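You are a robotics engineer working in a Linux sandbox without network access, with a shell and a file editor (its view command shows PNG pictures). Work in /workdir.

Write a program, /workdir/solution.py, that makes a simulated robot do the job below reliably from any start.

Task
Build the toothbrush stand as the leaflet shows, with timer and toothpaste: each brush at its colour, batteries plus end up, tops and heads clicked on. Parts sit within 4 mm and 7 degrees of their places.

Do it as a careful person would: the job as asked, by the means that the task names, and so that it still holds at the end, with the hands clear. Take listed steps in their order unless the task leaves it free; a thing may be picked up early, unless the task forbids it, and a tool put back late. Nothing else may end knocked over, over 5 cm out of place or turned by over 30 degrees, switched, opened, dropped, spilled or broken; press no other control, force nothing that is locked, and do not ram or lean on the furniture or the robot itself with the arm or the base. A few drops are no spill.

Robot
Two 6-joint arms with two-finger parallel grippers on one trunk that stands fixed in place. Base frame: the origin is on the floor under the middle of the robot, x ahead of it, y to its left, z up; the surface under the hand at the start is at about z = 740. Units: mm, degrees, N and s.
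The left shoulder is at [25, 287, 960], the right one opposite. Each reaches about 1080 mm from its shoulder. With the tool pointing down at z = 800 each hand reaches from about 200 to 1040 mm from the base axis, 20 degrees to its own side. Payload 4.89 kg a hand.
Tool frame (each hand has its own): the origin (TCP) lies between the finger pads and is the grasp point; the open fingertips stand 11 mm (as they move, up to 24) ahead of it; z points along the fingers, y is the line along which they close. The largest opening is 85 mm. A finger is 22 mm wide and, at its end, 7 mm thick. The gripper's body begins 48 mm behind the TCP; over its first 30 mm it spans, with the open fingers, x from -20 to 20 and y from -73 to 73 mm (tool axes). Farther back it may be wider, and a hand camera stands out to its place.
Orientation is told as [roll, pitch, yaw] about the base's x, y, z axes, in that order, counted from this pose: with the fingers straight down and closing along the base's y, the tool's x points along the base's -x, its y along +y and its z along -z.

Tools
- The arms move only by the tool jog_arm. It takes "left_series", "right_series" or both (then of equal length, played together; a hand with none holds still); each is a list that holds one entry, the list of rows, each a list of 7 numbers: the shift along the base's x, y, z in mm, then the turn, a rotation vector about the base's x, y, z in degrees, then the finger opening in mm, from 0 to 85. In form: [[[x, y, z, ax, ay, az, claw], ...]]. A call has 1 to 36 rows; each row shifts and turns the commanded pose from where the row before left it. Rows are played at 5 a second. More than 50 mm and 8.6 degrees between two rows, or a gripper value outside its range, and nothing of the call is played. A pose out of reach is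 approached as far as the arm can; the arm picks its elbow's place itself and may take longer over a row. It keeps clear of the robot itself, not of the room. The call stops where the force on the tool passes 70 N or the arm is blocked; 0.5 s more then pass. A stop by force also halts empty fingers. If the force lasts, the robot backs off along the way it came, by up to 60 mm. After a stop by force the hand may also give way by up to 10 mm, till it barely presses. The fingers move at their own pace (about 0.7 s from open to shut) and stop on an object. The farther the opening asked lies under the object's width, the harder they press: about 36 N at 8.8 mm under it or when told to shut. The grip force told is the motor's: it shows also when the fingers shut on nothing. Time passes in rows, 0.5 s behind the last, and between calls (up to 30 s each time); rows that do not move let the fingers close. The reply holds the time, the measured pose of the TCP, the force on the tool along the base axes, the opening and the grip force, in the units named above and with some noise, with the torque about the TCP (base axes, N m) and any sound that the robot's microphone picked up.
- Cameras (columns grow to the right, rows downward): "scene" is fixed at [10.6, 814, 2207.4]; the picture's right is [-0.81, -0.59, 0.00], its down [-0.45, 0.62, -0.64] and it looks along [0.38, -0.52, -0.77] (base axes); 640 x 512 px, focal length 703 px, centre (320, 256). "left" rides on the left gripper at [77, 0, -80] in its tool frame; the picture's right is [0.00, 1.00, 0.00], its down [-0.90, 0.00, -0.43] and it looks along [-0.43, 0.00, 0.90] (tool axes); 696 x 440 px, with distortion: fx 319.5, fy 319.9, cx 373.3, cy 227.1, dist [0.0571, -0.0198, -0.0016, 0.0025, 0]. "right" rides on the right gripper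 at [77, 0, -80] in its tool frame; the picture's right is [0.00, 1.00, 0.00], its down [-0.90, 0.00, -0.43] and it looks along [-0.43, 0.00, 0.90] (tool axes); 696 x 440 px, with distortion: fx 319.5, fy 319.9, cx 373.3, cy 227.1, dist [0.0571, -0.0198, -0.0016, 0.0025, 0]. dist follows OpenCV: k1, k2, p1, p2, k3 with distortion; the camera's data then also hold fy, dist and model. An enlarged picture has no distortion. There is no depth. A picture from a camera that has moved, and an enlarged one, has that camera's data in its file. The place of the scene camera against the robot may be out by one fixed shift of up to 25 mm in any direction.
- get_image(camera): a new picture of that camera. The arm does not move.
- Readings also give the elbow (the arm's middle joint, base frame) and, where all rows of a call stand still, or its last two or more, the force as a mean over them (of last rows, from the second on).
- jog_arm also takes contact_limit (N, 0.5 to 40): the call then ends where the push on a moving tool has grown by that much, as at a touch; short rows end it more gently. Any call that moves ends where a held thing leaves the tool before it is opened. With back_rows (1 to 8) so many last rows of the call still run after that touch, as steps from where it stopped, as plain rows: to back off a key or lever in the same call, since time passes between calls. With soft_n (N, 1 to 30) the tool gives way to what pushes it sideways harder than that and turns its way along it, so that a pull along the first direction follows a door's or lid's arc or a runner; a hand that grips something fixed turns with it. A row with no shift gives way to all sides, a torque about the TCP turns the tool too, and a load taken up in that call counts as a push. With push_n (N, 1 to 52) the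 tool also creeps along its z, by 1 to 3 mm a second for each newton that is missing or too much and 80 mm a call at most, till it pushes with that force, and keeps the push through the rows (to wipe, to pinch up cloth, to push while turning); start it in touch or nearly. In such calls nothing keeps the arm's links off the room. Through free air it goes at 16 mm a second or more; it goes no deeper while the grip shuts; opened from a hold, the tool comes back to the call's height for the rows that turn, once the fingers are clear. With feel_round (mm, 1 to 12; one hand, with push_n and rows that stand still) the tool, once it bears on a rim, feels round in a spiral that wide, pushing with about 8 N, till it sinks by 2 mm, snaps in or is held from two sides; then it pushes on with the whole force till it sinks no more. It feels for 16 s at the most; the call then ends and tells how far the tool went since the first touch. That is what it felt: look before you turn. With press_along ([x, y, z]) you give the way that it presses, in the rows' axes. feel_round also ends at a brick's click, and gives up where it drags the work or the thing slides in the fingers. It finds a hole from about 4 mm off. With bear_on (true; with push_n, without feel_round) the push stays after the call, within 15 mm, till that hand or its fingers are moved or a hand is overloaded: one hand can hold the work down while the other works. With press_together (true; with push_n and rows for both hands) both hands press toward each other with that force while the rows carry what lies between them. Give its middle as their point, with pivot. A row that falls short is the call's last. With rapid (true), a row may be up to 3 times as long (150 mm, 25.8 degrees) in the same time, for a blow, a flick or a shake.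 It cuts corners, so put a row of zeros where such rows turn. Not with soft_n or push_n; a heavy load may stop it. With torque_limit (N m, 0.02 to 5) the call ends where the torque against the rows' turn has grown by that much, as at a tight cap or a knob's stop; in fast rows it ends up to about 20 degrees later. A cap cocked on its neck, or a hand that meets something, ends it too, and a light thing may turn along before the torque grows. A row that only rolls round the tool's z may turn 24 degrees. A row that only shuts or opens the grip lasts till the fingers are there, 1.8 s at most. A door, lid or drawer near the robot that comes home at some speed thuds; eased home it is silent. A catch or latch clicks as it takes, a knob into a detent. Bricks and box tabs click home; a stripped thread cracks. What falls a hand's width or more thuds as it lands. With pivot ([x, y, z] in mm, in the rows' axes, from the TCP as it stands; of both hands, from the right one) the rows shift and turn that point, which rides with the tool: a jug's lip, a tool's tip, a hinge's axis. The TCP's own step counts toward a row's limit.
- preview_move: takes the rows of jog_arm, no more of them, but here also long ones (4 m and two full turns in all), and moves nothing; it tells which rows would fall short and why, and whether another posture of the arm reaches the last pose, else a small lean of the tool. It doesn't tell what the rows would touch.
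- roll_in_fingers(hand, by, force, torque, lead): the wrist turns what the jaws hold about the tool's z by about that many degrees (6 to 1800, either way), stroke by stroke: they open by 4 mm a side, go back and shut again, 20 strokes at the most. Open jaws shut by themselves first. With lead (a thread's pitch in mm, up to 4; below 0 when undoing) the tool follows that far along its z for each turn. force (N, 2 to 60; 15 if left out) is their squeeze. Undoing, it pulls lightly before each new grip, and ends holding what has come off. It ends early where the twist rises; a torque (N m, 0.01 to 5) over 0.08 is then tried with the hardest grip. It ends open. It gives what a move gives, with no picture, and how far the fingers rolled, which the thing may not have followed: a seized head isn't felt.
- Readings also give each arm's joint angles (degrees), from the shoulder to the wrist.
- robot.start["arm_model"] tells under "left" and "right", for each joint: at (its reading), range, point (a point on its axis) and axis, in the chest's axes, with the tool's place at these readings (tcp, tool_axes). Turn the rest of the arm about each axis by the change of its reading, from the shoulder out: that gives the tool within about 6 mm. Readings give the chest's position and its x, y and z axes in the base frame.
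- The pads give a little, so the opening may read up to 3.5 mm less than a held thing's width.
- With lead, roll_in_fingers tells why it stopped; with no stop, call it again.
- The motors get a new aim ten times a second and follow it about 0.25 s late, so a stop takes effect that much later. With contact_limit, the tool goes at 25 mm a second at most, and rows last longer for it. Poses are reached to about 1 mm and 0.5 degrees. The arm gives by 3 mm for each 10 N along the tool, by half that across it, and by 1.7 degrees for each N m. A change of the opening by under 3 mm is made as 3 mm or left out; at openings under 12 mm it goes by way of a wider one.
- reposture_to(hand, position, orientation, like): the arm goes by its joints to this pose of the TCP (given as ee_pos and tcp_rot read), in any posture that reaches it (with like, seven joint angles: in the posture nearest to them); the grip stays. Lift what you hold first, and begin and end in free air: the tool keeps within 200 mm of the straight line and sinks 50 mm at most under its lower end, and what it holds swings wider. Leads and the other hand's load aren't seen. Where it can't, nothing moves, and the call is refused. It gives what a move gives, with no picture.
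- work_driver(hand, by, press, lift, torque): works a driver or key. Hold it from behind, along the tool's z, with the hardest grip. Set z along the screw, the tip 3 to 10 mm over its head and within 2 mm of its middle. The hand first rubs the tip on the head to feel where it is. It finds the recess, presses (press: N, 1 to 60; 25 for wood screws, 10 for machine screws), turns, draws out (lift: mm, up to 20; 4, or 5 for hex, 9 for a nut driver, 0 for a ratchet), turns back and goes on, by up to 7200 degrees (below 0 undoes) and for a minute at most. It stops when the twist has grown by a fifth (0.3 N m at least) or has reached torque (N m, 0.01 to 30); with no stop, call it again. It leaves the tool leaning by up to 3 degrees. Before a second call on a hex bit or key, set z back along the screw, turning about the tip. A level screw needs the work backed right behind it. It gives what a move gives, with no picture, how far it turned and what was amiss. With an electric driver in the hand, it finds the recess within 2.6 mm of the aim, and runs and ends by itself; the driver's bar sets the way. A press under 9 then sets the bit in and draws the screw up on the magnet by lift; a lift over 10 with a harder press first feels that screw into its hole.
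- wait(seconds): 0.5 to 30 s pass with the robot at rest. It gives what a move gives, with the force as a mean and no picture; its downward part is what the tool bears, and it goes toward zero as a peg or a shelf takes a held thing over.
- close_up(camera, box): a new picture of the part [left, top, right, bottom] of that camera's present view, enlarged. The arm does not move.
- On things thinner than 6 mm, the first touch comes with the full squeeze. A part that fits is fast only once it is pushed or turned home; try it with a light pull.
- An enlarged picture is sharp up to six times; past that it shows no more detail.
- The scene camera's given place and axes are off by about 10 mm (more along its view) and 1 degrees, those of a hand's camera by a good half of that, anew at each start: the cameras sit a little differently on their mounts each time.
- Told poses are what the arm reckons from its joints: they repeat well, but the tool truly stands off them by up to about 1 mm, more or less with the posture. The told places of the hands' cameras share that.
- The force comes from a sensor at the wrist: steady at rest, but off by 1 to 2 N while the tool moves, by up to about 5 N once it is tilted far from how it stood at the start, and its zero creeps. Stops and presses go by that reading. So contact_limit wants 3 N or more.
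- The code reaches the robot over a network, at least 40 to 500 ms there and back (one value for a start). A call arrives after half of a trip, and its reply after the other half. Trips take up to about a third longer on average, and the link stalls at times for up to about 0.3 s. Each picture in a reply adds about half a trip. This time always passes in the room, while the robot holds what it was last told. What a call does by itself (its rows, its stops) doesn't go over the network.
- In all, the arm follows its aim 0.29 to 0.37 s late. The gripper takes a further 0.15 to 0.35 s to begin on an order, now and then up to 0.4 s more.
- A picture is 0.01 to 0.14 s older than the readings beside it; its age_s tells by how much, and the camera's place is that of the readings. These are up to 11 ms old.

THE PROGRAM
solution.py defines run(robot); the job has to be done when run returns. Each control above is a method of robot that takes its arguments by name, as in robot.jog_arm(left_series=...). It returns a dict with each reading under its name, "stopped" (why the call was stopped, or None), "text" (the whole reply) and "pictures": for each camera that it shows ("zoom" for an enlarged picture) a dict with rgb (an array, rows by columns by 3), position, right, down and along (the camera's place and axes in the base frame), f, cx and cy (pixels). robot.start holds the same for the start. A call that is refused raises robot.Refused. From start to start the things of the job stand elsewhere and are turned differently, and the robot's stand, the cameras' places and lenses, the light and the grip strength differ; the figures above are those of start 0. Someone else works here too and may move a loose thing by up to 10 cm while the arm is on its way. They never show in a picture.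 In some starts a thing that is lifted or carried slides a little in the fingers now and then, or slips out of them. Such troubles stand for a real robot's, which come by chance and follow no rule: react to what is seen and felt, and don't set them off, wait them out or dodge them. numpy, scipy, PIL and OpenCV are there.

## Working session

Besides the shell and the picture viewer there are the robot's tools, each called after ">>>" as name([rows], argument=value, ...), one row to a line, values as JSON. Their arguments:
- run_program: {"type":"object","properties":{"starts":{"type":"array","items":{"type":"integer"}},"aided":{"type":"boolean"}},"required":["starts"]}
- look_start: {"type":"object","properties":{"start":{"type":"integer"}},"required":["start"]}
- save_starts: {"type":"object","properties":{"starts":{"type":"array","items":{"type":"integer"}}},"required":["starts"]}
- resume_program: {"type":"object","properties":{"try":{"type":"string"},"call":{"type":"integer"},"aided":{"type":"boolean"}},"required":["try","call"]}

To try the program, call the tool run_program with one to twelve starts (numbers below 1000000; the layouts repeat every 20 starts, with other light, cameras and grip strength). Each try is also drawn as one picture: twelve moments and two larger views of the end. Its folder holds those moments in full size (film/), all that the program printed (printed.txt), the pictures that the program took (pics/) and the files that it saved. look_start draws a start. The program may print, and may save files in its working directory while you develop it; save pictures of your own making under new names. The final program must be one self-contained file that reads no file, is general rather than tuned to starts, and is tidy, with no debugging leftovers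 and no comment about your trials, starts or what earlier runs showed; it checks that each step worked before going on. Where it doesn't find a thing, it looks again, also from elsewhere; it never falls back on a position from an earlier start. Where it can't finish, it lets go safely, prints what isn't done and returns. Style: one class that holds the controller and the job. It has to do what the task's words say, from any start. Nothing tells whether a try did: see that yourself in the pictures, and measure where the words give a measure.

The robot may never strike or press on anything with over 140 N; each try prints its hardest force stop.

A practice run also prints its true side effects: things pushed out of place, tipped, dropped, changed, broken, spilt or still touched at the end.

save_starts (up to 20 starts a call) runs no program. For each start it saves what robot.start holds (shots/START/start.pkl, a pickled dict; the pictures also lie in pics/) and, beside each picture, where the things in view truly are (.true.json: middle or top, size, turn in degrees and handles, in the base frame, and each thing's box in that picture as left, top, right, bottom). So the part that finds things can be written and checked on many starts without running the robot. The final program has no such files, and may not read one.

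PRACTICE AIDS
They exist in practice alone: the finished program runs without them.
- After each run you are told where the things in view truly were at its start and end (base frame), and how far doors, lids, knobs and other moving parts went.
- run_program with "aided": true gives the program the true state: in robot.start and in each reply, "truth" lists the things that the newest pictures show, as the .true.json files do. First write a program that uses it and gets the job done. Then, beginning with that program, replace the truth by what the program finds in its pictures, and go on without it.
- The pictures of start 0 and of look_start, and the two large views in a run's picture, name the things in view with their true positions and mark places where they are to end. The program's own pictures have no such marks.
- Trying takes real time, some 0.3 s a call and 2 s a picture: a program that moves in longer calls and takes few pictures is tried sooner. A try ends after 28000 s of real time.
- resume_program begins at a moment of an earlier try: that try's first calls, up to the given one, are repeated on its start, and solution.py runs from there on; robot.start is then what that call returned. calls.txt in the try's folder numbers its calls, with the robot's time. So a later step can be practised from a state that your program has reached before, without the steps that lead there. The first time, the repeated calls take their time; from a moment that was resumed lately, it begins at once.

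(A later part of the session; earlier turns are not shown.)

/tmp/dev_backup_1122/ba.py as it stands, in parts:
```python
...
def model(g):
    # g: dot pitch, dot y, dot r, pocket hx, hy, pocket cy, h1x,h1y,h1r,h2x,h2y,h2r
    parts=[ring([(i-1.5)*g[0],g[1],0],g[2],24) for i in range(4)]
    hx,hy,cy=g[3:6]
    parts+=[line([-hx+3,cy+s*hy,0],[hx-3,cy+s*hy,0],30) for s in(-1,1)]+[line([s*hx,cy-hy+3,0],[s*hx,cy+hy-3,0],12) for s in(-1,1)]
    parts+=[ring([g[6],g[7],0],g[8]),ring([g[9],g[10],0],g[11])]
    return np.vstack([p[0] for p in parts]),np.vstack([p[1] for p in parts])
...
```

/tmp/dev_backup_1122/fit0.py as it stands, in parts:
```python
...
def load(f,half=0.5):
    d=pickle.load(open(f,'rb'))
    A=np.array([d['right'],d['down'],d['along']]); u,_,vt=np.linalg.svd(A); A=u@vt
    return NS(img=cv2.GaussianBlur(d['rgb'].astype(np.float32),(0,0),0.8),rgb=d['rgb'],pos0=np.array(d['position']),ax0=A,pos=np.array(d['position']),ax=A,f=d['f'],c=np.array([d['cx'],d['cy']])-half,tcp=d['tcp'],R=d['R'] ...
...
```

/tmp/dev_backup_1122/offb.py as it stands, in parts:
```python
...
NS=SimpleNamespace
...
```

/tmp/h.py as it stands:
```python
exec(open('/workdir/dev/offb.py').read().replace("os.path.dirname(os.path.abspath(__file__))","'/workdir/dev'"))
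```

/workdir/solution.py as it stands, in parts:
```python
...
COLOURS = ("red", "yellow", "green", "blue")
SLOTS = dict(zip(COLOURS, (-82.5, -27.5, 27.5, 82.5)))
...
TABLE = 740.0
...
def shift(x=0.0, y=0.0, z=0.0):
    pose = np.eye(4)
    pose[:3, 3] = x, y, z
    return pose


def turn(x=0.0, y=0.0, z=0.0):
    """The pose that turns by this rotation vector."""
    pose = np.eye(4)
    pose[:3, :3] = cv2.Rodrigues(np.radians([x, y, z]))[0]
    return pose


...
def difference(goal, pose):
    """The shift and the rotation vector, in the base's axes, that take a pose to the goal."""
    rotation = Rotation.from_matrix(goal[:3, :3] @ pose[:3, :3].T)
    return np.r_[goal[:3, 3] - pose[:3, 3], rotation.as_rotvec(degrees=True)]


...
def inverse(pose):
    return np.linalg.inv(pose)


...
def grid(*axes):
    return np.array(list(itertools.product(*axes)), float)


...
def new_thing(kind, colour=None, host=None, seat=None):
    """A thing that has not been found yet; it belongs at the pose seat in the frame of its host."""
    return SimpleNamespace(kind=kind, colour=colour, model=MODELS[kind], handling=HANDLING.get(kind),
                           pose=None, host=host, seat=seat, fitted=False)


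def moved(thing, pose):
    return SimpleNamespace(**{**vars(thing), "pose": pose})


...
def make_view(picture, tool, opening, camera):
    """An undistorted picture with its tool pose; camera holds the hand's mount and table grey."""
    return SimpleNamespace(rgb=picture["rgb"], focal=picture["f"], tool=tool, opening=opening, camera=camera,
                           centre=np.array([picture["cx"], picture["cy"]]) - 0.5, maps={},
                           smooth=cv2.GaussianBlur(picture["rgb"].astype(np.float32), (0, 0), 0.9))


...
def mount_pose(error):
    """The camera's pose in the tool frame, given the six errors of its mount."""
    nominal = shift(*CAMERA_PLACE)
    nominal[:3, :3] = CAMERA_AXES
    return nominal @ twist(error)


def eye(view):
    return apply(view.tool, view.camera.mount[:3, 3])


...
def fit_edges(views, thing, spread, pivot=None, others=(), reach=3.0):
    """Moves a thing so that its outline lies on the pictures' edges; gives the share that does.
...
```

```bash
cd /workdir; md5sum solution.py runs/045_start227/solution.py; grep -c rows /tmp/fullA.txt; grep -c FAIL /tmp/fullA.txt
cat > /tmp/meas.py <<'EOF'
import sys,os
os.environ['OMP_NUM_THREADS']='1'
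exec(open('/tmp/h.py').read())
from PIL import Image
ST={216:(687,-28,-71),217:(485,-84,-87),218:(573,-28,-95),219:(680,-149,93),220:(695,-113,62),221:(560,-17,-88),222:(525,-99,-91),223:(573,-5,-45),224:(497,-89,-86),225:(633,-86,91),226:(631,38,-69),227:(543,-55,-90)}
for n,(x,y,a) in ST.items():
    S=shift(x,y,TABLE)@turn(z=a); stand=new_thing('stand'); stand.pose=S
    def mk(k,c,*p): t=new_thing(k,c); t.pose=S@shift(*p); return t
    liner=mk('liner',None,0,0,6)
    parts=[mk(k,c,SLOTS[c],0,z) for k,z in (('barrel',10),('top',60),('head',125)) for c in COLOURS]+[mk('timer','orange',-143,0,6),mk('paste','teal',143,0,6)]
    fs=sorted(glob.glob(f'runs/045_start{n}/pics/*_zoom.png'))[-3:]; views=[]
    for f in fs:
        j=json.load(open(f[:-4]+'.json')); j['rgb']=np.array(Image.open(f).convert('RGB'))
        C=shift(*j['position']); u,_,vt=np.linalg.svd(np.array([j['right'],j['down'],j['along']]).T); C[:3,:3]=u@vt
        cam=NS(mount=mount_pose(np.zeros(6)),grey=np.full(3,120.)); v=make_view(j,C@inverse(cam.mount),85,cam)
        best=(0,None)
        for d in grid([-8,0,8],[-8,0,8],[-8,0,8]):
            t=moved(stand,shift(*d)@S); s=fit_edges([v],t,[4,4,6,1,1,1],others=[moved(p,shift(*d)@p.pose) for p in [liner]+parts],reach=4.)
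            if s>best[0]: best=(s,t.pose)
        if best[0]>.7 and np.linalg.norm(eye(v)-S[:3,3])>330: v.tool=S@inverse(best[1])@v.tool; views.append(v)
    out=[]
    for p in parts[8:]:
        res=[]
        for d in grid([-2,2],[-2,2],[-3,0,3]):
            t=moved(p,shift(*d)@p.pose); s=fit_edges(views,t,[2,2,3,.01,.01,.01 if p.model.is_round else 4],others=[stand,liner]+[o for o in parts if o is not p]); res.append((s,t.pose))
        s,P=max(res,key=lambda r:r[0]); d=difference(P,p.pose)
        out.append(f"{p.kind[0]}{p.colour[0]} xy{np.hypot(*d[:2]):.1f} z{d[2]:+.1f} a{d[5]:+.0f}")
    print(n,len(views),' | '.join(out),flush=True)
EOF
timeout 560 python /tmp/meas.py
python - <<'EOF'
import glob
from PIL import Image, ImageDraw
W,H=464,293; im=Image.new('RGB',(W*3,H*4))
for i,d in enumerate(sorted(glob.glob('/workdir/runs/045_*'))):
    f=sorted(glob.glob(d+'/pics/*_zoom.png'))[-1]
    im.paste(Image.open(f).convert('RGB').resize((W,H),Image.LANCZOS),((i%3)*W,(i//3)*H)); ImageDraw.Draw(im).text(((i%3)*W+3,(i//3)*H+3),d[-3:],fill=(255,255,0))
im.save('/tmp/m.png')
EOF
```

```text
e52744ab3ed7bce2db0185eb6ab22d20  solution.py
e52744ab3ed7bce2db0185eb6ab22d20  runs/045_start227/solution.py
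20
0
216 3 hr xy2.5 z-2.1 a-2 | hy xy2.7 z-2.5 a+4 | hg xy3.2 z-4.4 a-3 | hb xy3.3 z-3.6 a+0 | to xy0.6 z-0.1 a+0 | pt xy1.3 z-2.4 a-2
217 3 hr xy1.1 z-1.6 a+1 | hy xy0.3 z+0.5 a+2 | hg xy1.3 z+0.8 a+3 | hb xy0.5 z+1.4 a-3 | to xy0.7 z-0.4 a+0 | pt xy1.2 z+1.4 a-2
218 3 hr xy0.7 z-0.7 a+3 | hy xy0.5 z+0.7 a+6 | hg xy0.6 z+1.0 a+3 | hb xy0.9 z-0.3 a-0 | to xy0.9 z-0.1 a+0 | pt xy0.2 z+0.2 a-1
219 1 hr xy2.2 z-3.4 a-1 | hy xy2.7 z-6.1 a+4 | hg xy1.0 z-3.7 a+2 | hb xy0.1 z-2.4 a-1 | to xy3.6 z-4.9 a+0 | pt xy1.2 z+0.3 a+2
220 2 hr xy1.8 z-2.4 a+5 | hy xy2.5 z-3.1 a-6 | hg xy2.8 z-3.1 a-3 | hb xy2.6 z-2.1 a+1 | to xy1.0 z-1.5 a-0 | pt xy0.4 z+2.3 a-1
221 3 hr xy1.4 z-0.6 a+2 | hy xy0.6 z+3.3 a-0 | hg xy0.5 z+0.5 a+3 | hb xy0.8 z+1.8 a-0 | to xy0.4 z+0.9 a+0 | pt xy1.2 z+1.1 a-1
222 3 hr xy0.4 z-1.7 a-1 | hy xy1.4 z-1.1 a+4 | hg xy2.3 z-1.3 a+1 | hb xy2.1 z-0.9 a+3 | to xy0.5 z+0.6 a+0 | pt xy1.4 z+1.8 a-1
223 3 hr xy1.2 z+0.1 a-1 | hy xy0.3 z+1.5 a-2 | hg xy1.5 z+2.5 a+1 | hb xy0.9 z+0.2 a-6 | to xy0.6 z-1.3 a+0 | pt xy0.5 z+0.8 a-1
224 3 hr xy2.5 z-2.3 a+6 | hy xy1.3 z+3.6 a-1 | hg xy1.0 z+3.2 a-1 | hb xy1.1 z+2.7 a-3 | to xy0.7 z-0.4 a+0 | pt xy0.1 z+2.6 a-1
225 3 hr xy1.5 z-0.7 a-0 | hy xy1.6 z-0.8 a+3 | hg xy1.7 z-1.1 a+4 | hb xy1.9 z-2.3 a-0 | to xy0.3 z+1.3 a+0 | pt xy0.6 z+3.4 a-2
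226 3 hr xy0.1 z+0.4 a-7 | hy xy0.3 z+0.5 a-6 | hg xy0.4 z+1.2 a-0 | hb xy1.1 z-0.0 a-1 | to xy0.4 z+0.1 a+0 | pt xy0.9 z+0.4 a-1
227 3 hr xy2.0 z-2.8 a-2 | hy xy3.7 z+3.8 a+2 | hg xy2.7 z-0.8 a-4 | hb xy3.2 z-1.7 a-0 | to xy1.3 z-1.4 a-0 | pt xy0.7 z+2.1 a+0
```

View /tmp/m.png

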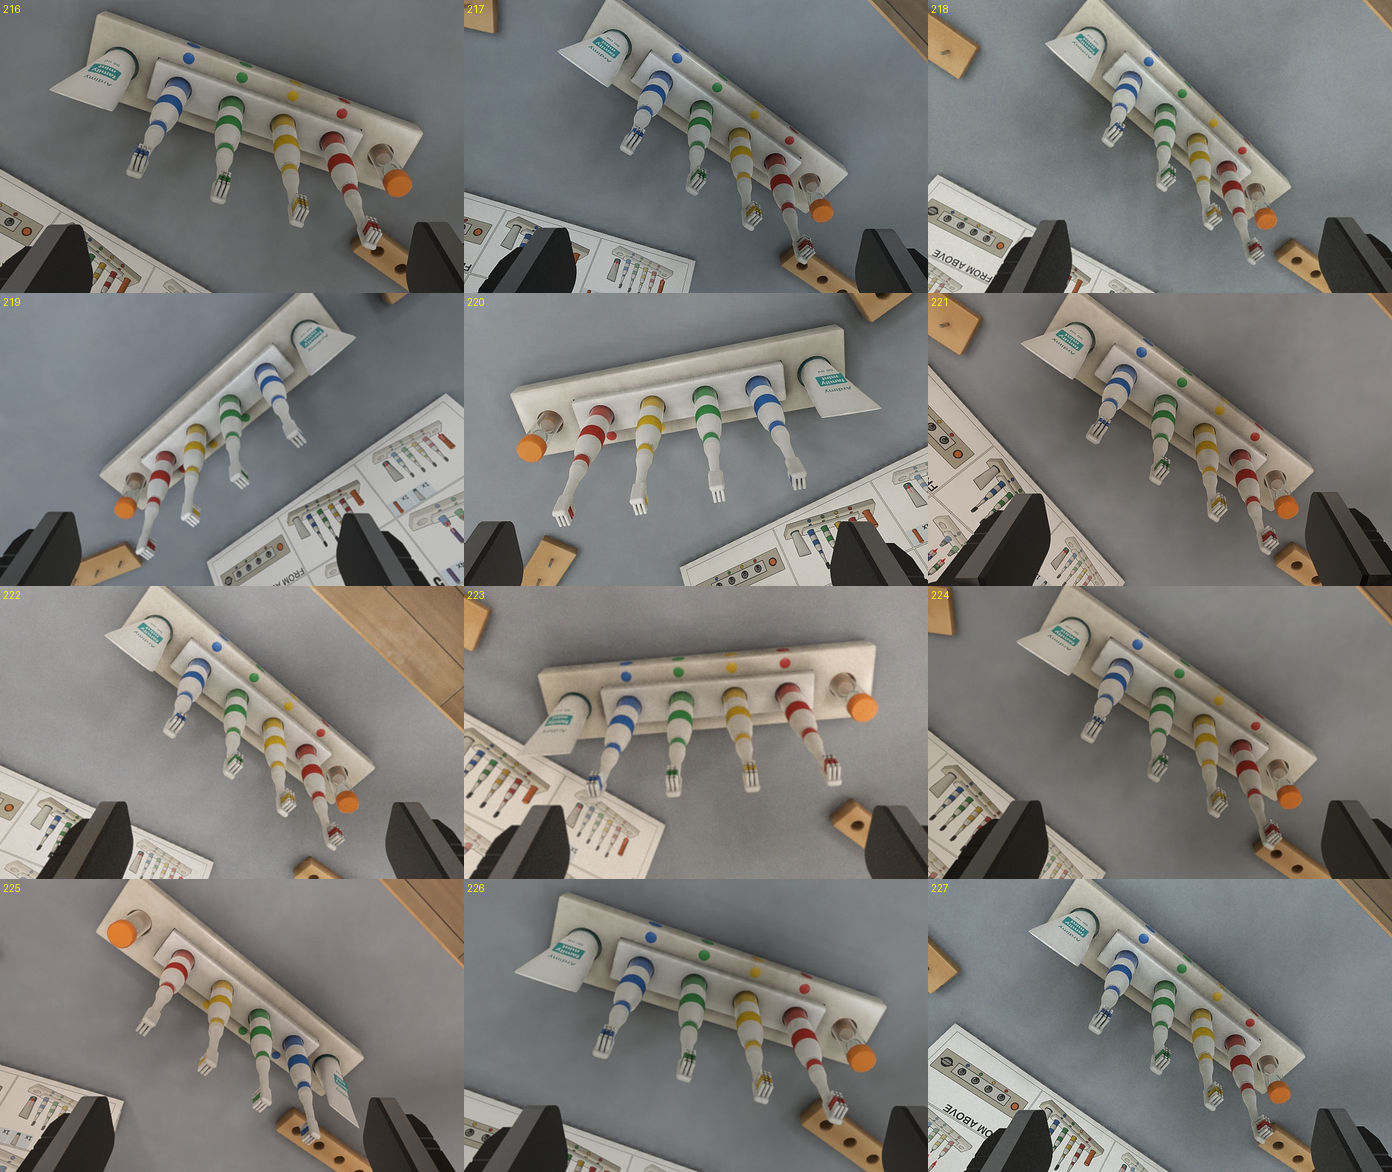

